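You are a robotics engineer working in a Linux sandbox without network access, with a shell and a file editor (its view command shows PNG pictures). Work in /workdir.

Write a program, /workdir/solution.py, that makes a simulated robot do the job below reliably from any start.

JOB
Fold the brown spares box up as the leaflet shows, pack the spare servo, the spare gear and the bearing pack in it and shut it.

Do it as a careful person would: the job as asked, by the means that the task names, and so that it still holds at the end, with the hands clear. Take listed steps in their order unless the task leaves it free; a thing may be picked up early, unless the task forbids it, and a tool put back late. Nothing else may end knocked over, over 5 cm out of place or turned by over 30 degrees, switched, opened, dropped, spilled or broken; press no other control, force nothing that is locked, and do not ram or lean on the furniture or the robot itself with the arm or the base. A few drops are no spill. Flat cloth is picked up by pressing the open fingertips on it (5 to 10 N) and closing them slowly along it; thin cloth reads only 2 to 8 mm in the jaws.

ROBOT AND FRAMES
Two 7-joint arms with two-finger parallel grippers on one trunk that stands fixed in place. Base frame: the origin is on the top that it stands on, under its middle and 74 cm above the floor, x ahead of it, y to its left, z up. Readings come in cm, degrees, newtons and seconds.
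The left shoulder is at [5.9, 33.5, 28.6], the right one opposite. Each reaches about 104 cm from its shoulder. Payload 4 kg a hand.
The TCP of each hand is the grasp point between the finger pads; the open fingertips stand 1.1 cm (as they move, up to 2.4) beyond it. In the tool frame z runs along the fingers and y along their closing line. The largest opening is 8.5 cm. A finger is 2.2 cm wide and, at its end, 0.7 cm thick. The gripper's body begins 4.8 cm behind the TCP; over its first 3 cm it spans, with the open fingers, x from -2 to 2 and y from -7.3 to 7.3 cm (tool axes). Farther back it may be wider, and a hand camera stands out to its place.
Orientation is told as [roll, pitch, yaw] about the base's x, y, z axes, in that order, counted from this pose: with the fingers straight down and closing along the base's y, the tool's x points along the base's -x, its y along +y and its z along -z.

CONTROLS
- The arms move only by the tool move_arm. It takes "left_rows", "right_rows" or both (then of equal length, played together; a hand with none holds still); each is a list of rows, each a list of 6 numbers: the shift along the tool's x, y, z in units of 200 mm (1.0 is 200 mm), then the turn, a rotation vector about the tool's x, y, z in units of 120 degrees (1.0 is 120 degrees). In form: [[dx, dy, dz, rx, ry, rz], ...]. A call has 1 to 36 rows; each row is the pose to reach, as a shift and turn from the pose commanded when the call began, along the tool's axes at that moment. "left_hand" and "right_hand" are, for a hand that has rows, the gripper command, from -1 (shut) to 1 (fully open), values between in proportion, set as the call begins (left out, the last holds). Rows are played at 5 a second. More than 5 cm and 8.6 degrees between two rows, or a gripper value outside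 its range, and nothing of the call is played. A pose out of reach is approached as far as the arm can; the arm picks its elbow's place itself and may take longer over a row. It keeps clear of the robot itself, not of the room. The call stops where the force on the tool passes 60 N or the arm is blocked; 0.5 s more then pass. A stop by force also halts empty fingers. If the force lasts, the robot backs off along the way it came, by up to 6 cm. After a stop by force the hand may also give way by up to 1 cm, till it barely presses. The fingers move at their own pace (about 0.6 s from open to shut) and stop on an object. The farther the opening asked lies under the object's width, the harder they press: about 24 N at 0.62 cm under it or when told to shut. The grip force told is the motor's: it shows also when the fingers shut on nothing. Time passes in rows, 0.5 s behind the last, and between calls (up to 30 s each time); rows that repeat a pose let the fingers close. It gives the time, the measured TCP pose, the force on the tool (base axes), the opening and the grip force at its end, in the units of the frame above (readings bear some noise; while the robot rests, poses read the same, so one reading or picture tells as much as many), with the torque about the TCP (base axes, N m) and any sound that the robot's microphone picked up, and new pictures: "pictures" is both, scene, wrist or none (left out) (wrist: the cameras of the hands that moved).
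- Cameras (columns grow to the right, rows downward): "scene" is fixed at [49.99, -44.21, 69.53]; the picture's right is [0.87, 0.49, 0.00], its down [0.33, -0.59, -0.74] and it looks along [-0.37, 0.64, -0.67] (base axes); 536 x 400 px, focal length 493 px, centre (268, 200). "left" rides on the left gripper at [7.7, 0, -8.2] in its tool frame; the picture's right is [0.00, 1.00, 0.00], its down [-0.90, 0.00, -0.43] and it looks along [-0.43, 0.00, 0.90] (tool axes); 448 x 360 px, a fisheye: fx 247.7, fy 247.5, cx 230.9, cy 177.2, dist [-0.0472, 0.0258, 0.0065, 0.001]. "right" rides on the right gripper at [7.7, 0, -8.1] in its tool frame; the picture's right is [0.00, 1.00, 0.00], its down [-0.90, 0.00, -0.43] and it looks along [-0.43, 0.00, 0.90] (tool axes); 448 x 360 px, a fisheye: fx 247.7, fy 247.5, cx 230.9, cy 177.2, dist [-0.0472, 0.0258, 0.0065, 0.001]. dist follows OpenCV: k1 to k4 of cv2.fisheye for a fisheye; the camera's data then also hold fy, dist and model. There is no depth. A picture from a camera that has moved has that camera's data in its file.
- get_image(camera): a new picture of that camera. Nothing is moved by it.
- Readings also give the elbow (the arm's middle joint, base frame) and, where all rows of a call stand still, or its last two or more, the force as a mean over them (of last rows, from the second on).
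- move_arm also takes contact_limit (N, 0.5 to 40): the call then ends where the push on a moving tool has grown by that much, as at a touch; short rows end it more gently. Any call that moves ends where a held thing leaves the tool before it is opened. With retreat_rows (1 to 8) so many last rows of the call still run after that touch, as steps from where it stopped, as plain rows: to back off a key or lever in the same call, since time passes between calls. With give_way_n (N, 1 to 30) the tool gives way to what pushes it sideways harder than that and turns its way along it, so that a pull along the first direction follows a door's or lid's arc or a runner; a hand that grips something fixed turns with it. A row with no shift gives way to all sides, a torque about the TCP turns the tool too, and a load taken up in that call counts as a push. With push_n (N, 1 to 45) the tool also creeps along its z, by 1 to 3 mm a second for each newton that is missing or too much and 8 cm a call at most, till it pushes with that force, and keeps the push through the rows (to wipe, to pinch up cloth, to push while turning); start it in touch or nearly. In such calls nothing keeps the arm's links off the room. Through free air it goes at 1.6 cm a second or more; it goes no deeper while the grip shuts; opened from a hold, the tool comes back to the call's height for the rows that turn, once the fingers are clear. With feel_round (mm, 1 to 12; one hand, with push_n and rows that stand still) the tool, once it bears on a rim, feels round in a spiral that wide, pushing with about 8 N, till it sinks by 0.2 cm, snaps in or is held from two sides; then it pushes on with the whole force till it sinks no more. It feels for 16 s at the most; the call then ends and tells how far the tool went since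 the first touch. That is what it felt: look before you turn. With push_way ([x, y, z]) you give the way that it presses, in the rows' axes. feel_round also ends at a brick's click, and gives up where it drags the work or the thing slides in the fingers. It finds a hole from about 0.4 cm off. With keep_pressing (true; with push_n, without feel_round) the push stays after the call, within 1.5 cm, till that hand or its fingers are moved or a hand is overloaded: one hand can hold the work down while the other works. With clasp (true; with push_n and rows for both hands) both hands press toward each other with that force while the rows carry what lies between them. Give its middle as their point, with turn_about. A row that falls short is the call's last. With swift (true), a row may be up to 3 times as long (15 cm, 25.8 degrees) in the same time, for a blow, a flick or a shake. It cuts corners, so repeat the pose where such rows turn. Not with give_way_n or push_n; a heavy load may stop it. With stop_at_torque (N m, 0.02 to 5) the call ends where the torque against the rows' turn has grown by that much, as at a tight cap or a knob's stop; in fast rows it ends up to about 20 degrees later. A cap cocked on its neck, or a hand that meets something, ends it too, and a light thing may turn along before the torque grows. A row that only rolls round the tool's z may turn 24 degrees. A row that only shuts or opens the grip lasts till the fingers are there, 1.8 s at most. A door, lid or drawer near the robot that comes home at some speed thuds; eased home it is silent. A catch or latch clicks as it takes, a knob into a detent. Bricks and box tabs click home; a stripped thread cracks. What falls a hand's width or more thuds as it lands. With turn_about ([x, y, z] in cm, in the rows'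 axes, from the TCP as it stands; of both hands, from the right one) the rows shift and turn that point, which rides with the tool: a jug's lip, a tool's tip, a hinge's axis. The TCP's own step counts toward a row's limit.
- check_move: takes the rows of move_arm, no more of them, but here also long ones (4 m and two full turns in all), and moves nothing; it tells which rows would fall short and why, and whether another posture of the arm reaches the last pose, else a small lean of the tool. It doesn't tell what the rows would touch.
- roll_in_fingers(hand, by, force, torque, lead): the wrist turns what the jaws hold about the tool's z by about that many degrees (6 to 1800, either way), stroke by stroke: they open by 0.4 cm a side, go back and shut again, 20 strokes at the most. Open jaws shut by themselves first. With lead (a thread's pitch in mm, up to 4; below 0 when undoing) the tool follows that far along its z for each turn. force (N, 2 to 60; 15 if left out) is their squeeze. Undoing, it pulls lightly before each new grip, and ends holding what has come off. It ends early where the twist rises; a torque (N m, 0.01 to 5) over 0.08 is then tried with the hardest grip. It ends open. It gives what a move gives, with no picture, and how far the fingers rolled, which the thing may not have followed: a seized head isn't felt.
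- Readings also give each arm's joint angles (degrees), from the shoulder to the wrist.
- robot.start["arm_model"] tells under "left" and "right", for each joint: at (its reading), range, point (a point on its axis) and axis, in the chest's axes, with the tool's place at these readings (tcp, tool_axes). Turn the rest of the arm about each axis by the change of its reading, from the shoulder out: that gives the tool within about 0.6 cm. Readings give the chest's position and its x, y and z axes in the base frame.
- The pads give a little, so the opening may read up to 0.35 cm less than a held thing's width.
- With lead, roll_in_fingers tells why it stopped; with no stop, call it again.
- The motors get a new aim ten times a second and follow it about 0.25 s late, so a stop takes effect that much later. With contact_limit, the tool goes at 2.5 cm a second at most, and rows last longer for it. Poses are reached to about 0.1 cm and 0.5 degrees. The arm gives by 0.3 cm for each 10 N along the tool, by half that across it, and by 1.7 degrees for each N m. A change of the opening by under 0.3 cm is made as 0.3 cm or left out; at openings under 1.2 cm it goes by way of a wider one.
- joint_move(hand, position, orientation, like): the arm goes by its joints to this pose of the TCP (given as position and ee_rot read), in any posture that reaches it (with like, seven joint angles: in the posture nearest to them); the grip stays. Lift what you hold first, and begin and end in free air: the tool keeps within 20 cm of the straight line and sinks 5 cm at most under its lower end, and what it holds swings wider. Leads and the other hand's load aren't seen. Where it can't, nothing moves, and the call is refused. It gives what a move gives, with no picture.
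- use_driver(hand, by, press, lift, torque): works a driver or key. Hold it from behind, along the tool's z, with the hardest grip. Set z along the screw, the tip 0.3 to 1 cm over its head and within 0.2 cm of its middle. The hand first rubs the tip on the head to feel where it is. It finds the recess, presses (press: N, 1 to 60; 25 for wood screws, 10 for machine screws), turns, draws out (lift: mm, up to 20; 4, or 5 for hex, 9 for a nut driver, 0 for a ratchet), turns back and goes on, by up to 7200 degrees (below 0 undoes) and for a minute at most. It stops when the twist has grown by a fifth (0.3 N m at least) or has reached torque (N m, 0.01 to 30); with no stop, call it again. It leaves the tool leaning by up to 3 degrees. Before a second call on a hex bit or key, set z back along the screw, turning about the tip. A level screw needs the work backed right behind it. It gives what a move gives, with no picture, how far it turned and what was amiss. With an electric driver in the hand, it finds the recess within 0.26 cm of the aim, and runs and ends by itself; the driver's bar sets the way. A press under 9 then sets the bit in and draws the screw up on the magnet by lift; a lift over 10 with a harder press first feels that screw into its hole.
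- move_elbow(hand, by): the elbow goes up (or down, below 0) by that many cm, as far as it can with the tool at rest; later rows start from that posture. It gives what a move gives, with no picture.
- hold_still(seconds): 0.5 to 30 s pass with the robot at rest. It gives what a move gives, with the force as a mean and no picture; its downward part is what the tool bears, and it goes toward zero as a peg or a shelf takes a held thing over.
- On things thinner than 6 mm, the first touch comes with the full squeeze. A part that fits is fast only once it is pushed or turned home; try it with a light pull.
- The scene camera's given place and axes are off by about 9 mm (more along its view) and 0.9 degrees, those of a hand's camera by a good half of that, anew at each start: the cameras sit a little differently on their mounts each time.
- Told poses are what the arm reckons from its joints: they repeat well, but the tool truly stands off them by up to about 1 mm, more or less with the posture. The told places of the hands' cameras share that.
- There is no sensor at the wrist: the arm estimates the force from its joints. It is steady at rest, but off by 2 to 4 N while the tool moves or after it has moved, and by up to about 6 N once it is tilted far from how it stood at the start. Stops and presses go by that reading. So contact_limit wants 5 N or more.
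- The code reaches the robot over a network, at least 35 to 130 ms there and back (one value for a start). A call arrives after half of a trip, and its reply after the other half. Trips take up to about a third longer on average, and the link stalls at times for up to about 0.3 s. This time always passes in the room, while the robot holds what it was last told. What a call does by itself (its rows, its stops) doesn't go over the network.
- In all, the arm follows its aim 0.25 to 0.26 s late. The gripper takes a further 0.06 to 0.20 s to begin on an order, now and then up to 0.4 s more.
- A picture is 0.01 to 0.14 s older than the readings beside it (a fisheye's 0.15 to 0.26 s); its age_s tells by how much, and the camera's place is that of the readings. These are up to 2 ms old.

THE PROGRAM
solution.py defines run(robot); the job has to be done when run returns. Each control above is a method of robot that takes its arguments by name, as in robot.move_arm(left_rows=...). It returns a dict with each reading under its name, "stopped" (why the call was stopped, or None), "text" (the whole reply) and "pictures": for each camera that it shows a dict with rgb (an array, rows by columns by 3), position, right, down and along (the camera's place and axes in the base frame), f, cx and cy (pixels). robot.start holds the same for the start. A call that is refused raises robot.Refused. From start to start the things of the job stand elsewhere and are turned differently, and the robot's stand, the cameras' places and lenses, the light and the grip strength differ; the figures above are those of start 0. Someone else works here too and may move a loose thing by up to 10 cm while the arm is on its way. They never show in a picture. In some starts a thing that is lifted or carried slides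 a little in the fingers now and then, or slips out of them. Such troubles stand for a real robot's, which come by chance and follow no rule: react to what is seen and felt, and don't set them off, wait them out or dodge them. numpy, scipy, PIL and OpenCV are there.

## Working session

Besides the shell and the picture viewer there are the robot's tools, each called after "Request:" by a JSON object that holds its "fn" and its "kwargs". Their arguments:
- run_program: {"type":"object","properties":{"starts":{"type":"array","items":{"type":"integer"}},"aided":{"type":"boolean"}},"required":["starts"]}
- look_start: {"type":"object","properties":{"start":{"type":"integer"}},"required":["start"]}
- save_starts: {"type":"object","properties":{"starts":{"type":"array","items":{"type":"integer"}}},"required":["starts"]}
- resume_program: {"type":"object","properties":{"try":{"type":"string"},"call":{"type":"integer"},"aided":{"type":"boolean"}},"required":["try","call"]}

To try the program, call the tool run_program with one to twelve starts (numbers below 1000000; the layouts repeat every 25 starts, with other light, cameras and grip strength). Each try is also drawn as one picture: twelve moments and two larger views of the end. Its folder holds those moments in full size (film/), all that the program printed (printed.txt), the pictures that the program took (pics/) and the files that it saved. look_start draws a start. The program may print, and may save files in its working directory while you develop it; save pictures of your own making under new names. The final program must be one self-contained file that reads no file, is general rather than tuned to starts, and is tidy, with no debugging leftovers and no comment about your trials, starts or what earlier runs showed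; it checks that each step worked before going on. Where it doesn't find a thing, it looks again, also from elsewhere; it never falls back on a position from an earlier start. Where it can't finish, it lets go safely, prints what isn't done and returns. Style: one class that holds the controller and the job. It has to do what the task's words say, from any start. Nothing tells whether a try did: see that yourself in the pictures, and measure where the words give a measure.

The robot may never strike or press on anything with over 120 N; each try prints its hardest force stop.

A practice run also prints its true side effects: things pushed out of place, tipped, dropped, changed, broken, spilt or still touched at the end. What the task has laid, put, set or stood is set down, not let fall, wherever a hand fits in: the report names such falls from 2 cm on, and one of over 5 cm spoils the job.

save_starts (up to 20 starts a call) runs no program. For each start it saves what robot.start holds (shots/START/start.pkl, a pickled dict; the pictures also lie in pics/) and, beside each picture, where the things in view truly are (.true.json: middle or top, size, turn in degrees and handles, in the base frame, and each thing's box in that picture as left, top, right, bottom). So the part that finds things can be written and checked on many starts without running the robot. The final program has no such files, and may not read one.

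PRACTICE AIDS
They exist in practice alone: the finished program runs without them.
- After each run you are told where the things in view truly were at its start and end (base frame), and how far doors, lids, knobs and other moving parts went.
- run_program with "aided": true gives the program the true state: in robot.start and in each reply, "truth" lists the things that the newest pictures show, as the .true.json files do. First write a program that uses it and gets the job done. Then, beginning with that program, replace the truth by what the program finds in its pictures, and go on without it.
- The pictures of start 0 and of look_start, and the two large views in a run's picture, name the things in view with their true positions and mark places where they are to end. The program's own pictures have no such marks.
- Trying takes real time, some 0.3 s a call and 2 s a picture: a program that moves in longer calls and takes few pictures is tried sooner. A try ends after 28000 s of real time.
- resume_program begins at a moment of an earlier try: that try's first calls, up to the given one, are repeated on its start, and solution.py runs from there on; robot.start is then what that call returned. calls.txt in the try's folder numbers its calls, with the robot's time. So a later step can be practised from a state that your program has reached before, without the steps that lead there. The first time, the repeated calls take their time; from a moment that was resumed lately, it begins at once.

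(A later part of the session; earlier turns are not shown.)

```bash
cd /workdir; ls; cat src/a_geom.py src/b_moves.py
```

```text
__pycache__
my
pics
runs
shots
solution.py
src
start0
"""Fold the spares box, pack the servo, the gear and the bearing pack in it, and shut it.

Lengths are in cm, angles in degrees, forces in newtons.  The box frame has its origin under the
middle of the box's floor, x toward the right side wall, y toward the lid and z up.
"""
import cv2
import numpy as np
from scipy.optimize import least_squares
from scipy.spatial.distance import cdist
from scipy.spatial.transform import Rotation

HANDS = ("left", "right")
OTHER = {"left": "right", "right": "left"}
X, Y, Z = np.eye(3)

# ------------------------------------------------------------------------------------ the robot
TOOL_DOWN = np.diag([-1.0, 1.0, -1.0])
SHOULDER = {"left": np.array([6.0, 33.0, 28.58]), "right": np.array([6.0, -33.0, 28.58])}
UPPER_ARM, FOREARM, WRIST = 42.08, 31.43, 30.95
# The arm is planned with its elbow upright, which leaves six joints.
JOINT_LOW = np.array([-150.0, -40.0, 8.0, -130.0, 10.0, -165.0])
JOINT_HIGH = np.array([150.0, 120.0, 143.0, 130.0, 114.0, 165.0])
JOINT_SIGN = {"left": np.array([-1, 1, 1, 1, 1, 1]), "right": np.array([1, 1, 1, -1, 1, -1])}
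TIP = 2.38                                  # shut fingertips, beyond the TCP
LENS = np.array([7.7, 0.0, -8.15])          # the hand camera in the tool frame
LENS_AXES = np.array([[0.0, 1.0, 0.0], [-0.902, 0.0, -0.431], [-0.431, 0.0, 0.902]])
# The fixed parts of the robot, as capsules: one end, the other end, radius.
POSTS = [((6, 33, 0), (6, 33, 29), 5.2), ((6, -33, 0), (6, -33, 29), 5.2), ((0, 0, 0), (0, 0, 3), 5.3),
         ((-7, 0, 9.5), (5.5, 0, 9.5), 3.0), ((0, 0, 10), (-13, 0, 80), 2.0)]
FINGER_BALLS = 4                            # how many of an arm's balls are its fingers
SPINE = [12, 15, 22, 25, 28, 30]            # a few of them, from the palm to the elbow

# -------------------------------------------------------------------------------------- the box
CARD = 0.3


def _mirrored(outline):
    return outline + [(-x, y) for x, y in outline[::-1]]


def _panels():
    """The flat blank: name -> (parent, a point of the crease, outward direction, outline)."""
    panels = {
        "floor": (None, None, None, _mirrored([(9.65, -7.65), (9.65, 7.65)])),
        "front wall": ("floor", (0, -7.65), -Y, _mirrored([(9.8, -12.46), (9.8, -7.65)])),
        "wall top": ("front wall", (0, -12.46), -Y, _mirrored([(9.8, -13.09), (9.8, -12.46)])),
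        "inner wall": ("wall top", (0, -13.09), -Y, _mirrored([(9.1, -17.7), (9.45, -13.09)])),
        "back wall": ("floor", (0, 7.65), Y, _mirrored([(9.8, 7.65), (9.8, 12.47)])),
        "lid": ("back wall", (0, 12.47), Y, _mirrored([(9.35, 12.47), (9.35, 26.79)])),
        "lid flap": ("lid", (0, 26.79), Y, _mirrored([(8.8, 26.79), (7.65, 30.7)])),
    }
    for side, s in (("right", 1), ("left", -1)):
        for name, parent, crease, outward, outline in (
                ("side", "floor", (9.65, 0), s * X, [(9.65, -7.33), (14.45, -7.33), (14.45, 7.33), (9.65, 7.33)]),
                ("front ear", side + " side", (12, -7.33), -Y,
                 [(10, -13.3), (13.3, -13.3), (14.3, -11.4), (14.3, -7.33), (10, -7.33)]),
                ("back ear", side + " side", (12, 7.33), Y,
                 [(10, 7.33), (14.3, 7.33), (14.3, 10.8), (13.4, 12.85), (10, 12.85)]),
                ("lid wing", "lid", (9.2, 20), s * X,
                 [(9.2, 13.0), (10.8, 13.4), (12.1, 14.4), (12.95, 15.7), (13.25, 17.3), (13.25, 24.5), (9.2, 26.0)])):
            panels[f"{side} {name}"] = (parent, (s * crease[0], crease[1]), outward,
                                        [(s * x, y) for x, y in outline[::s]])
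    return panels


PANELS = _panels()


# ------------------------------------------------------------------------------------- geometry
def unit(v):
    v = np.asarray(v, float)
    return v / np.maximum(np.linalg.norm(v, axis=-1, keepdims=True), 1e-12)


def wrap(angle):
    return (angle + 180.0) % 360.0 - 180.0


def heading(azimuth):
    a = np.radians(azimuth)
    return np.stack([np.cos(a), np.sin(a), np.zeros_like(a)], -1)


def azimuth_of(v):
    return np.degrees(np.arctan2(v[..., 1], v[..., 0]))


def spin(axis, angle):
    """Rotation matrices about unit axes; both arguments broadcast."""
    vector = np.asarray(axis, float) * np.radians(np.asarray(angle, float))[..., None]
    return Rotation.from_rotvec(vector.reshape(-1, 3)).as_matrix().reshape(vector.shape[:-1] + (3, 3))


def tool_turn(camera, tilt=0.0, lean=0.0):
    """Fingers down, the camera toward one azimuth, the wrist leaning by tilt toward another."""
    return spin(heading(np.asarray(lean) + 90.0), tilt) @ spin(Z, np.asarray(camera) + 180.0) @ TOOL_DOWN


def to_world(pose, points):
    """Box-frame points in the base frame; pose is (x, y, yaw)."""
    return np.asarray(points, float) @ spin(Z, pose[2]).T + [pose[0], pose[1], 0.0]


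def to_local(pose, points):
    return (np.asarray(points, float) - [pose[0], pose[1], 0.0]) @ spin(Z, pose[2])


def fold(angles):
    """Each panel's (rotation, shift) from the flat blank into the box frame."""
    placed = {}
    for name, (parent, crease, outward, _) in PANELS.items():
        if parent is None:
            placed[name] = (np.eye(3), np.zeros(3))
            continue
        rot, shift = placed[parent]
        a = np.radians(angles.get(name, 0.0))
        turn = (np.eye(3) + np.sin(a) * (np.outer(Z, outward) - np.outer(outward, Z))
                + (np.cos(a) - 1) * (np.outer(Z, Z) + np.outer(outward, outward)))
        pivot = np.array([*crease, CARD / 2])
        placed[name] = (rot @ turn, rot @ (pivot - turn @ pivot) + shift)
    return placed


def on_panel(angles, name, x, y, z=CARD / 2):
    """Where a point of the flat blank lies in the box frame."""
    rot, shift = fold(angles)[name]
    return rot @ [x, y, z] + shift


def card_distance(points, angles):
    """Distance from box-frame points to the nearest panel that stands off the table."""
    best = np.full(points.shape[:-1], 99.0)
    for name, (rot, shift) in fold(angles).items():
        outline = np.array(PANELS[name][3])
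        if (outline @ rot[2, :2] + shift[2]).max() > 1.0:
            low, high = np.append(outline.min(0), 0.0), np.append(outline.max(0), CARD)
            flat = (points - shift) @ rot
            best = np.minimum(best, np.linalg.norm(flat - np.clip(flat, low, high), axis=-1))
    return best


def segment_distance(points, a, b):
    a, b = np.asarray(a, float), np.asarray(b, float)
    t = np.clip((points - a) @ (b - a) / ((b - a) @ (b - a)), 0.0, 1.0)
    return np.linalg.norm(points - a - t[..., None] * (b - a), axis=-1)


def arm_joints(hand, position, turn):
    """Inverse kinematics; broadcasts over poses."""
    d = position - WRIST * turn[..., 2] - SHOULDER[hand]
    span = np.linalg.norm(d, axis=-1)
    lift = np.arccos(np.clip((UPPER_ARM ** 2 + span ** 2 - FOREARM ** 2) / (2 * UPPER_ARM * span), -1, 1))
    bend = np.arccos(np.clip((span ** 2 - UPPER_ARM ** 2 - FOREARM ** 2) / (2 * UPPER_ARM * FOREARM), -1, 1))
    swing = np.arctan2(d[..., 1], d[..., 0])
    pitch = np.arccos(d[..., 2] / span) - lift
    forearm = spin(Z, np.degrees(swing)) @ spin(Y, np.degrees(pitch + bend))
    m = np.swapaxes(forearm, -1, -2) @ turn
    return np.degrees(np.stack([swing, pitch, bend, np.arctan2(m[..., 1, 2], m[..., 0, 2]),
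                                np.arccos(np.clip(m[..., 2, 2], -1, 1)),
                                np.arctan2(-m[..., 2, 1], m[..., 2, 0])], -1))


def elbow_place(hand, joints):
    pitch = np.radians(joints[..., 1:2])
    return SHOULDER[hand] + UPPER_ARM * (heading(joints[..., 0]) * np.sin(pitch) + Z * np.cos(pitch))


def arm_pose(hand, joints):
    """Forward kinematics; broadcasts over joint sets."""
    forearm = spin(Z, joints[..., 0]) @ spin(Y, joints[..., 1] + joints[..., 2])
    turn = forearm @ spin(Z, joints[..., 3]) @ spin(Y, joints[..., 4]) @ spin(Z, joints[..., 5] + 180.0)
    return elbow_place(hand, joints) + FOREARM * forearm[..., 2] + WRIST * turn[..., 2], turn


def joint_room(joints):
    return np.minimum(joints - JOINT_LOW, JOINT_HIGH - joints).min(-1)


def tip_length(opening):
    return float(np.interp(opening, [0, 2.1, 4.2, 6.4, 8.5], [TIP, 2.40, 2.21, 1.79, 1.07]))


def hand_balls(position, turn, opening=0.0):
    """The hand as balls, fingers first: centres and radii."""
    half, tip, part = opening / 2, tip_length(opening), opening / 8.5
    pairs = [(half + 0.3, tip - 1.1, 1.1), (half + 0.3, tip - 2.9, 1.15), (half + 1.4, tip - 4.9, 1.5),
             (3.2 + 3.2 * part, -4.0 - 1.6 * part, 1.5), (5.0 + 1.4 * part, -5.9 - 2.2 * part, 1.6),
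             (1.0 + 1.6 * part, -5.2, 1.9), (2.0, -7.6, 2.7)]
    balls = [(0, s * y, z, r) for y, z, r in pairs for s in (1, -1)]
    balls += [(-4, 0, -10, 2.6), (8.3, 0, -9.8, 2.2), (5.3, 0, -11.5, 1.3),
              (6.3, 2.8, -15.2, 2.3), (6.3, -2.8, -15.2, 2.3), (6.3, 0, -15.2, 2.3),
              (0, 0, -12, 4.1), (0, 0, -15.5, 4.1), (0, 0, -19, 4.1), (0, 0, -23, 4.3), (0, 0, -27, 4.7),
              (0, 0, -WRIST, 5.5)]
    balls = np.array(balls, float)
    return position[..., None, :] + balls[:, :3] @ np.swapaxes(turn, -1, -2), balls[:, 3]


def arm_balls(hand, position, turn, opening=0.0, elbow=None):
    """The hand, the forearm and the upper arm as balls."""
    centres, radii = hand_balls(position, turn, opening)
    if elbow is None:
        elbow = elbow_place(hand, arm_joints(hand, position, turn))
    wrist, elbow = centres[..., -1:, :], elbow[..., None, :]
    fore = wrist + np.linspace(0.2, 1, 5)[:, None] * (elbow - wrist)
    upper = elbow + np.linspace(0.16, 0.64, 4)[:, None] * (SHOULDER[hand] - elbow)
    return np.concatenate([centres, fore, upper], -2), np.concatenate([radii, [4.8] * 4, [6.0], [5.2] * 4])


def ball_gap(a, b):
    """The least gap between two sets of balls; leading axes broadcast."""
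    d = np.linalg.norm(a[0][..., :, None, :] - b[0][..., None, :, :], axis=-1)
    return (d - a[1][:, None] - b[1]).min((-1, -2))


def leaflet_distance(pose, points):
    """Distance to the leaflet, an easel that faces along its -y."""
    x, y, z = np.moveaxis(to_local(pose, points), -1, 0)
    outside = np.stack([np.abs(x) - 21.0, np.maximum(np.maximum(y - 9.65, z - 26.5), 0.589 * z - 0.808 * (y + 9.65))], -1)
    return np.linalg.norm(np.maximum(outside, 0.0), axis=-1) + np.minimum(outside.max(-1), 0.0)


# ------------------------------------------------------------------------- strokes of one hand
class Stroke:
    """One movement in the box frame, for those tool orientations that keep the hand off the card.

    places[i, j] is the TCP for orientation i at point j, states[j] the creases there.  The hand's
    first `touching` balls are meant to meet the card; `margin` is what the others should keep.
    """

    def __init__(self, turns, places, states, cost, openings=0.0, touching=FINGER_BALLS + 2, margin=(0.8, -0.3)):
        self.states, self.openings = states, np.broadcast_to(openings, len(states))
        gaps = []
        for j, state in enumerate(states):
            centres, radii = hand_balls(places[:, j], turns, self.openings[j])
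            gaps.append((card_distance(centres[:, touching:], state) - radii[touching:]).min(-1))
        cost = cost + shortfall(np.min(gaps, 0), *margin)
        keep = np.isfinite(cost)
        self.turns, self.places, self.cost = turns[keep], places[keep], cost[keep]
        self.samples = np.unique([0, *np.linspace(1, len(states) - 1, 5).astype(int)])


def leanings(cameras, tilts, leans):
    """Every combination as tool orientations, with its tilt."""
    combos = np.array([(c, t, l) for c in cameras for t in tilts for l in (leans if t else leans[:1])], float)
    return tool_turn(*combos.T), combos[:, 1]


def finger_reach(turns, normal):
    """How far the shut fingertips stand out from their axis along a direction."""
    x, y = np.abs(turns[..., 0] @ normal), np.abs(turns[..., 1] @ normal)
    return np.maximum(1.1 * x + 0.6 * y, 0.6 * x + 1.1 * y)


def crease_stroke(angles, name, hinge, length, top):
    """Lift a flat panel by its edge with the shut fingers and swing it over to the angle top.

    The fingers are aimed inside the edge's arc, so that they bear on the edge and friction lifts it.
    """
    outward = PANELS[name][2]
    azimuth = azimuth_of(outward)
    turns, tilts = leanings([azimuth, azimuth + 180], [0, 12, 24], [azimuth + 90, azimuth - 90])
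    swing = np.append(np.arange(0.0, top, 5.0), top)
    radius = length - np.interp(swing, [0, 30, 75], [0.5, 0.7, 1.0])
    skin = np.interp(swing, [45, 90], [0.0, CARD / 2])
    sin, cos = np.sin(np.radians(swing)), np.cos(np.radians(swing))
    out = np.concatenate([[length + 0.8] * 2, radius * cos + skin * sin]) + 1.1
    up = np.concatenate([[6.0, 0.0], radius * sin + skin * (1 - cos)])
    tips = np.array([*hinge, 0.0]) + out[:, None] * outward + up[:, None] * Z
    places = tips + (0.6 * np.sin(np.radians(tilts))[:, None] * Z - TIP * turns[..., 2])[:, None]
    return Stroke(turns, places, [{**angles, name: a} for a in [0, 0, *swing]], 0.15 * tilts)


def ear_stroke(angles, name, top):
    """Sweep an ear inward with the shut fingers, low down and near its end."""
    side, end = (1 if name.startswith("right") else -1), PANELS[name][2]
    turns, tilts = leanings(range(0, 360, 45), [0, 10], [90 - 90 * side, azimuth_of(end)])
    hinge = np.array([9.75 * side, 7.33 * end[1], 1.8])
    swing = np.array([-22, -22, *np.arange(-10, top, 10.0), top])
    places = []
    for a in np.radians(swing):
        along, normal = end * np.cos(a) - side * X * np.sin(a), end * np.sin(a) + side * X * np.cos(a)
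        places.append(hinge + 4.2 * along + (finger_reach(turns, normal)[:, None] + CARD / 2) * normal - TIP * turns[..., 2])
    places = np.stack(places, 1)
    places[:, 0, 2] += 5.5
    return Stroke(turns, places, [{**angles, name: max(a, 0)} for a in swing], 0.25 * tilts)


def hold_stroke(states, spots):
    """Press the shut fingers on one of some spots of a flat panel."""
    turns, tilts = leanings(range(0, 360, 60), [0, 20, 35], list(range(0, 360, 45)))
    sag = np.maximum(1.1 * np.abs(turns[:, 2, 0]) + 0.6 * np.abs(turns[:, 2, 1]), 0.0)
    tips = np.array([[x, y, CARD] for x, y in spots])[:, None] + sag[:, None] * Z - TIP * turns[..., 2]
    places = tips.reshape(-1, 1, 3) + np.array([6.0, 3.0] + [0.0] * len(states))[:, None] * Z
    return Stroke(np.tile(turns, (len(spots), 1, 1)), places, [states[0]] * 2 + list(states),
                  np.tile(0.04 * np.abs(tilts - 15), len(spots)), touching=0, margin=(2.0, 0.6))


def shortfall(value, wanted, least):
    """A cost that grows as a margin falls under what is wanted, and is infinite under the least."""
    return np.where(value < least, np.inf, 6.0 * np.clip((wanted - value) / (wanted - least), 0.0, 1.0) ** 2)
```

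```bash
cd /workdir; cat src/c_ctrl.py src/d_plan.py; cat my/dev.py; cat my/mk.sh; cat my/e26.py
```

```text
class Unfinished(Exception):
    """A step that could not be done."""


class BoxPacker:
    """The controller of both arms, what is known of the table, and the job."""

    def __init__(self, robot):
        self.robot = robot
        self.reading = robot.start
        self.position, self.turn = {}, {}       # the poses last commanded
        for hand in HANDS:
            self.resync(hand)
        self.pose = None                        # the box: x, y, yaw
        self.angles = {}                        # its creases
        self.items = {}                         # name -> x, y, yaw
        self.leaflet = None                     # x, y, yaw
        self.table = None
        self.plans = {}
        self.sounds = []
        self.random = np.random.default_rng(0)

    # ---------------------------------------------------------------------------- moving a hand
    def measured(self, hand):
        turn = Rotation.from_euler("xyz", self.reading[hand + "_ee_rot"], degrees=True).as_matrix()
        return np.array(self.reading[hand + "_position"], float), turn @ TOOL_DOWN

    def resync(self, hand):
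        self.position[hand], self.turn[hand] = self.measured(hand)

    def opening(self, hand):
        return float(self.reading[hand + "_opening"])

    def force(self, hand):
        return np.array(self.reading[hand + "_wrist_force"], float)

    def wait(self, seconds):
        self.reading = self.robot.hold_still(seconds=seconds)

    def play(self, hand, poses, opening=None, **options):
        """Run the hand through poses.  Returns why it stopped early, or None."""
        poses = list(poses)
        if opening is not None:
            options[hand + "_hand"] = float(np.clip(opening / 4.25 - 1.0, -1.0, 1.0))
        while poses:
            batch, start, turn = poses[:36], self.position[hand], self.turn[hand]
            rows = [[*(turn.T @ (p - start) / 20.0), *(Rotation.from_matrix(turn.T @ r).as_rotvec(degrees=True) / 120.0)]
                    for p, r in batch]
            self.reading = self.robot.move_arm(**{hand + "_rows": np.array(rows).tolist()}, **options)
            stopped = self.reading["stopped"]
            self.log(hand, batch)
            if stopped or "out of reach" in self.reading["text"]:
                self.resync(hand)
                return stopped or "out of reach"
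            self.position[hand], self.turn[hand] = batch[-1]
            poses = poses[36:]
        return None

    def line(self, start, end, step=4.0):
        """Poses along a straight line between two poses, without the first."""
        twist = Rotation.from_matrix(start[1].T @ end[1]).as_rotvec()
        count = int(max(1, np.ceil(np.linalg.norm(end[0] - start[0]) / step),
                        np.ceil(np.degrees(np.linalg.norm(twist)) / 7.5)))
        return [(start[0] + (end[0] - start[0]) * t, start[1] @ Rotation.from_rotvec(twist * t).as_matrix())
                for t in np.arange(1, count + 1) / count]

    def follow(self, hand, places, turn=None, step=4.0, **options):
        """Move through places in straight lines."""
        last = (self.position[hand], self.turn[hand])
        poses = []
        for place in places:
            poses += self.line(last, (np.asarray(place, float), last[1] if turn is None else turn), step)
            last = poses[-1]
        return self.play(hand, poses, **options)

    def shift(self, hand, by, **options):
        return self.follow(hand, [self.position[hand] + by], **options)

    def grip(self, hand, opening):
        self.play(hand, [(self.position[hand], self.turn[hand])] * 4, opening=opening)

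    def touch(self, hand, by, limit=5.0, step=0.15):
        """Move until something is felt.  Returns whether it was."""
        return bool(self.shift(hand, np.asarray(by, float), step=step, contact_limit=limit))

    def press(self, hand, force):
        """Press down and keep pressing while the other hand works."""
        self.play(hand, [(self.position[hand], self.turn[hand])] * 8, push_n=force,
                  push_way=(self.turn[hand].T @ -Z).tolist(), keep_pressing=True)
        self.resync(hand)

    def lift_off(self, hand, height=8.0):
        """End a press and rise."""
        for _ in range(3):
            if not self.shift(hand, 2.0 * Z, step=0.5):
                break
        self.resync(hand)
        self.shift(hand, height * Z)

    # ------------------------------------------------------------------------------- clearances
    def room_gap(self, balls, items=True):
        """How far an arm's balls keep from the table, the robot's posts, the leaflet and the items."""
        centres, radii = balls
        gap = centres[..., 2] + 1.0
        gap[..., :FINGER_BALLS] = 99.0
        for a, b, radius in POSTS:
            gap = np.minimum(gap, segment_distance(centres, a, b) - radius)
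        if self.leaflet is not None:
            gap = np.minimum(gap, leaflet_distance(self.leaflet, centres))
        for x, y, _ in self.items.values() if items else ():
            gap = np.minimum(gap, np.linalg.norm(centres - [x, y, 0.5], axis=-1) - 3.3)
        return (gap - radii).min(-1)

    def standing_balls(self, hand):
        return arm_balls(hand, *self.measured(hand), self.opening(hand), np.array(self.reading[hand + "_elbow"]))

    def free_gap(self, hand, position, turn, opening):
        """How far an arm in free air keeps from everything, the box and the other arm included."""
        balls = arm_balls(hand, position, turn, opening)
        gap = np.minimum(self.room_gap(balls), ball_gap(balls, self.standing_balls(OTHER[hand])))
        gap = np.minimum(gap, (balls[0][..., 2] - balls[1]).min(-1) - 0.5)
        if self.pose is not None:
            gap = np.minimum(gap, (card_distance(to_local(self.pose, balls[0]), self.angles) - balls[1]).min(-1))
        return gap

    def route(self, hand, start, goal, opening):
        """Joint sets from start to goal that keep clear, by way of raised places if need be."""
        def sweep(a, b):
            ends = arm_pose(hand, np.array([a, b]))[0]
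            count = int(max(np.abs(b - a).sum() / 6, np.linalg.norm(ends[1] - ends[0]) / 1.5)) + 2
            return np.linspace(a, b, count)

        def slack(joints):
            places, turns = arm_pose(hand, joints)
            near = np.linalg.norm(places[:, None] - ends, axis=-1) + np.abs(joints[:, None] - [start, goal]).max(-1) / 8
            wanted = np.minimum(3.0, (end_gaps - 0.4 + 0.15 * near).min(-1))
            return (self.free_gap(hand, places, turns, opening) - wanted).min()

        ends, end_turns = arm_pose(hand, np.array([start, goal]))
        end_gaps = self.free_gap(hand, ends, end_turns, opening)
        for attempt in range(300):
            vias = []
            if attempt:
                spread = 0.0 if attempt < 4 else min(25.0, 0.4 * attempt)
                rise = 6.0 * attempt if attempt < 4 else self.random.uniform(0, 30)
                places = ends + rise * Z + self.random.normal(0, 1, (2, 3)) * [spread, spread, 0]
                vias = arm_joints(hand, places, end_turns)
                vias[:, 3:] += self.random.normal(0, spread, (2, 3))
                vias = list(np.clip(vias, JOINT_LOW, JOINT_HIGH))
            stops = [start, *vias, goal]
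            joints = np.concatenate([sweep(a, b) for a, b in zip(stops, stops[1:])])
            if slack(joints) >= 0:
                return joints
        return None

    def posture(self, hand):
        """The arm's six planned joints as they read, and how far its elbow is swung aside."""
        angles = np.array(self.reading[hand + "_joint angles"], float)
        return np.delete(angles, 2) * JOINT_SIGN[hand], angles[2]

    def settle_posture(self, hand, position, turn):
        like = np.insert(arm_joints(hand, position, turn) * JOINT_SIGN[hand], 2, 0.0)
        orientation = Rotation.from_matrix(turn @ TOOL_DOWN.T).as_euler("xyz", degrees=True)
        try:
            self.reading = self.robot.joint_move(hand=hand, position=position.tolist(),
                                                 orientation=orientation.tolist(), like=like.tolist())
        except self.robot.Refused:
            return False
        self.resync(hand)
        return True

    def travel(self, hand, position, turn, opening=None):
        """Go through free air to a pose."""
        position = np.asarray(position, float)
        start = arm_joints(hand, self.position[hand], self.turn[hand])
        width = self.opening(hand) if opening is None else max(opening, self.opening(hand))
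        joints = self.route(hand, start, arm_joints(hand, position, turn), width)
        if joints is None:
            raise Unfinished(f"the {hand} arm finds no clear way")
        poses = [(self.position[hand], self.turn[hand])]
        dense = list(zip(*arm_pose(hand, joints))) + [(position, turn)]
        for here, ahead in zip(dense, dense[1:] + [None]):
            if ahead is None or len(self.line(poses[-1], ahead, 4.5)) > 1:
                poses += self.line(poses[-1], here, 4.5)
        stopped = self.play(hand, poses[1:], opening=opening)
        if stopped:
            raise Unfinished(f"the {hand} arm was stopped on its way ({stopped})")
        self.resync(hand)
        self.follow(hand, [position], turn)

    # --------------------------------------------------------------------------------- planning
    def stroke_costs(self, hand, pose, stroke, points):
        """What each orientation of a stroke costs this arm with the box at pose, and the arm's balls."""
        places = to_world(pose, stroke.places[:, points])
        turns = (spin(Z, pose[2]) @ stroke.turns)[:, None]
        joints = arm_joints(hand, places, turns)
        across = -np.sign(SHOULDER[hand][1]) * places[:, -1, 1]
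        cost = stroke.cost + shortfall(joint_room(joints).min(-1), 12.0, 0.0) + 0.08 * np.maximum(across + 5.0, 0.0)
        cost += 2.0 * (np.abs(joints[..., 5]).max(-1) / 90.0) ** 2
        cost[np.abs(np.diff(joints, axis=1)).max((1, 2), initial=0) > 100] = np.inf
        keep = np.flatnonzero(np.isfinite(cost))
        centres, radii = arm_balls(hand, places[keep], turns[keep], stroke.openings[points].max(),
                                   elbow_place(hand, joints[keep]))
        cost = cost[keep] + shortfall(self.room_gap((centres, radii)).min(-1), 4.0, 1.0)
        clear = np.isfinite(cost)
        return keep[clear], cost[clear], (centres[clear], radii)

    def assign(self, pose, work, hold):
        """The best way to do a stroke while the other hand holds: cost, hand, and both orientations."""
        best = (np.inf, None, None, None)
        for hand in HANDS:
            works, work_cost, (work_balls, work_radii) = self.stroke_costs(hand, pose, work, work.samples)
            if not len(works) or work_cost.min() > best[0]:
                continue
            holds, hold_cost, (hold_balls, hold_radii) = self.stroke_costs(OTHER[hand], pose, hold, [0, -1])
            if not len(holds):
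                continue
            cost = work_cost[:, None] + hold_cost
            spines = cdist(work_balls[:, 1::2][:, :, SPINE].reshape(-1, 3), hold_balls[:, -1, SPINE].reshape(-1, 3))
            apart = spines.reshape(len(works), -1, len(holds), len(SPINE)).min((1, 3))
            order = np.argsort(cost + 0.06 * np.clip(22.0 - apart, 0.0, None) ** 2, axis=None)[:80]
            i, k = np.unravel_index(order, cost.shape)
            gap = ball_gap((work_balls[i], work_radii), (hold_balls[k, -1:], hold_radii)).min(-1)
            total = cost[i, k] + shortfall(gap, 5.0, 1.5)
            n = int(np.argmin(total))
            if total[n] < best[0]:
                best = (float(total[n]), hand, works[i[n]], holds[k[n]])
        return best

    def placed(self, stroke, index):
        """A stroke's places and tool orientation in the base frame."""
        return to_world(self.pose, stroke.places[index]), spin(Z, self.pose[2]) @ stroke.turns[index]

    def park(self, hand):
        """Take an arm up and away from the box."""
        side = 1 if hand == "left" else -1
        options = []
        for azimuth in range(-20, 81, 20):
            for reach in (30, 40):
                place = SHOULDER[hand] * [1, 1, 0] + reach * heading(side * azimuth) + 30 * Z
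                turn = tool_turn(side * azimuth)
                away = np.linalg.norm(place[:2] - self.pose[:2]) if self.pose is not None else 40.0
                gap = self.free_gap(hand, place, turn, self.opening(hand))
                options.append((min(away, 45.0) + 4 * min(gap, 8.0) - 0.05 * abs(azimuth), place, turn))
        self.travel(hand, *max(options, key=lambda option: option[0])[1:])

    def take_hold(self, hand, hold, index, force):
        places, turn = self.placed(hold, index)
        self.travel(hand, places[0], turn, opening=0.0)
        self.follow(hand, [places[-1] + 0.8 * Z])
        if not self.touch(hand, -1.6 * Z):
            raise Unfinished("the card was not felt under the holding hand")
        self.press(hand, force)

    # dev
    def log(self, hand, batch):
        t=self.reading['text']
        snd=[l for l in t.split('\n') if any(w in l for w in('sound','hear','click','thud','crack'))]
        if snd: print('SOUND',snd)
        st=self.reading['stopped']
        if st and 'as was asked' not in st: print('STOP',hand,st[:160])
        if 'out of reach' in t: print('SHORT',[l[:200] for l in t.split('\n') if 'reach' in l])
    def rd(s,h,tag=''):
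        o=s.reading; q,j3=s.posture(h); qq=arm_joints(h,*s.measured(h))
        print(tag,h,'t',o['t'],'box',np.round(to_local(s.pose,o[h+'_position']),2),'lag',np.round((s.position[h]-o[h+'_position'])@spin(Z,s.pose[2]),2),'F',np.round(s.force(h)@spin(Z,s.pose[2]),1),'op',o[h+'_opening'],'j3',j3,'dq',round(np.abs(q-qq).max()))
    def truth(s,tag='',cams=('scene','left','right')):
        seen={}
        for c in cams:
            for t in s.robot.get_image(camera=c).get('truth',[]):
                n=t['name']
                if 'now' in t: seen[n[17:]]=t['now']
                if n=='brown spares box': s.pose=np.array([*t['centre'][:2],t['yaw']]); s.tilt=t['tilt']
                if n=='box leaflet': s.leaflet=np.array([*t['centre'][:2],t['yaw']])
                if n in('spare servo','spare gear','bearing pack'): s.items[n]=np.array([*t['centre'][:2],t['yaw']])
        ch={k:v for k,v in sorted(seen.items()) if abs(v-s.angles.get(k,0))>0.8}
        s.angles.update(seen)
        print(tag,'TRUE',s.pose,s.tilt,ch)
    def two(s,work,spots,force=30):
        hold=hold_stroke(work.states[1::max(1,len(work.states)//5)]+work.states[-1:],spots)
        c,h,i,k=s.assign(s.pose,work,hold)
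        if h is None: raise Unfinished('no plan')
        print('plan',round(c,1),h,np.round(work.turns[i][:,0],2),np.round(work.turns[i][:,2],2),'hold',np.round(hold.places[k,-1],1),np.round(hold.turns[k][:,0],2),np.round(hold.turns[k][:,2],2))
        places,turn=s.placed(hold,k)
        if s.free_gap(OTHER[h],places[[0,-1]],turn,0).min()<3 and ball_gap(arm_balls(OTHER[h],places[[0,-1]],turn),s.standing_balls(h)).min()<4: s.park(h)
        s.take_hold(OTHER[h],hold,k,force); s.rd(OTHER[h],'hold')
        return (h,*s.placed(work,i))
    def do_ear(s,name,top=140,wait=10):
        h,P,R=s.two(ear_stroke(s.angles,name,top),STRIP)
        s.travel(h,P[0],R,opening=0); s.follow(h,P[1:]); s.rd(h,name); s.truth(cams=('scene',h))
        s.wait(wait); s.follow(h,P[:6:-1]); s.shift(h,6*Z); s.lift_off(OTHER[h]); s.truth('done')
    def carry(s,h,side,y,cam,to):
        R=tool_turn(s.pose[2]+cam); p=to_world(s.pose,[side*9.9,y,4.0])
        s.travel(h,p+6*Z,R,opening=4); s.follow(h,[p]); s.grip(h,0); s.rd(h,'grip')
        s.follow(h,[to_world(to,[side*9.9,y,4.0])],tool_turn(to[2]+cam),step=1.5); s.grip(h,4); s.shift(h,7*Z); s.truth('carried')
    def do_crease(s,name,hinge,L,top,wait,spots,show=()):
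        h,P,R=s.two(crease_stroke(s.angles,name,hinge,L,top),spots,35)
        u=spin(Z,s.pose[2])@PANELS[name][2]
        s.travel(h,P[0],R,opening=0); s.follow(h,[P[1]+0.5*Z]); s.touch(h,-1.2*Z); z=s.position[h][2]
        s.touch(h,-1.6*u,step=0.1); s.rd(h,'edge')
        d=u*((s.position[h]-P[1])@u+0.8)+Z*(z-P[1][2]); print('corr',np.round(d,2)); P=P+d
        a=2
        for t in show:
            s.follow(h,P[a:3+t//5]); a=3+t//5; s.rd(h,t); s.truth(cams=('scene',h))
        s.follow(h,P[a:]); s.rd(h,top); s.truth(cams=('scene',h))
        return h,P,u
FLOOR=[(x,y) for x in(-5,0,5) for y in(-4,0,4)]
LID=[(x,y) for x in(-4,0,4) for y in(15,19,23)]
STRIP=[(x,y) for x in(-4,4) for y in(-3,3,15,21)]
def best_turn(b,h,tips,cands,avoid=True,opening=0):
    """cands: list of lists of box-frame turns (one per tip)"""
    best=None; u=spin(Z,b.pose[2])
    for k,c in enumerate(cands):
        R=u@np.broadcast_to(c,(len(tips),3,3)); p=to_world(b.pose,tips)-R[:,:,2]*TIP
        q=arm_joints(h,p,R); j=joint_room(q).min(); B=arm_balls(h,p,R,opening)
        g=min(b.room_gap(B).min(), ball_gap(B,b.standing_balls(OTHER[h])).min() if avoid else 9)
        sc=min(j,15)/3+min(g,4)-2*(np.abs(q[:,5]).max()/90)**2*0.5
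        if best is None or sc>best[0]: best=(sc,j,g,k,p,R)
    print('best',h,np.round(best[:4],1)); return best[4:]
cd /workdir; cat src/a_geom.py src/b_moves.py src/c_ctrl.py src/d_plan.py my/dev.py my/$1.py > solution.py; python -m py_compile solution.py
def run(robot):
    b=BoxPacker(robot); b.angles={'left front ear':90,'right front ear':90,'front wall':90,'wall top':90,'inner wall':90}; b.truth()
    A,B='left','right'; u=spin(Z,b.pose[2])
    p,R=best_turn(b,B,np.array([[0,-1.5,0.8]]),[tool_turn(c,25,l) for c in(-90,) for l in(-90,-60,-30)],avoid=False)
    b.travel(B,p[0]+6*Z,R[0],opening=0); b.follow(B,[p[0]+Z]); b.touch(B,-3*Z); b.press(B,30); b.rd(B); b.truth()
    ts=np.arange(0,91,5.)
    g=np.array([on_panel({'back wall':t,'right lid wing':90},'right lid wing',9.2+2.6,22.5) for t in ts])
    tilt=np.interp(ts,[0,90],[-10,35]); turns=spin(X,tilt)@tool_turn(90)
    p,R=best_turn(b,A,g+turns[:,:,2]*1.1,[spin(X,tilt)@tool_turn(c) for c in(90,-90)],opening=0)
    b.travel(A,p[0]+6*Z,R[0],opening=3.5); b.follow(A,[p[0]]); b.grip(A,0.05); b.rd(A,'grip'); print(b.reading[A+'_finger_force']); b.truth(cams=('scene',A))
    for k in range(3,19,3):
        b.play(A,list(zip(p,R))[k-2:k+1]); b.rd(A,ts[k]); b.truth(cams=('scene',A))
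    b.wait(15); b.play(A,list(zip(p,R))[17:9:-1]); b.grip(A,2.5); b.resync(A); b.shift(A,-5*R[10][:,2]); b.lift_off(B); b.truth('released')
```

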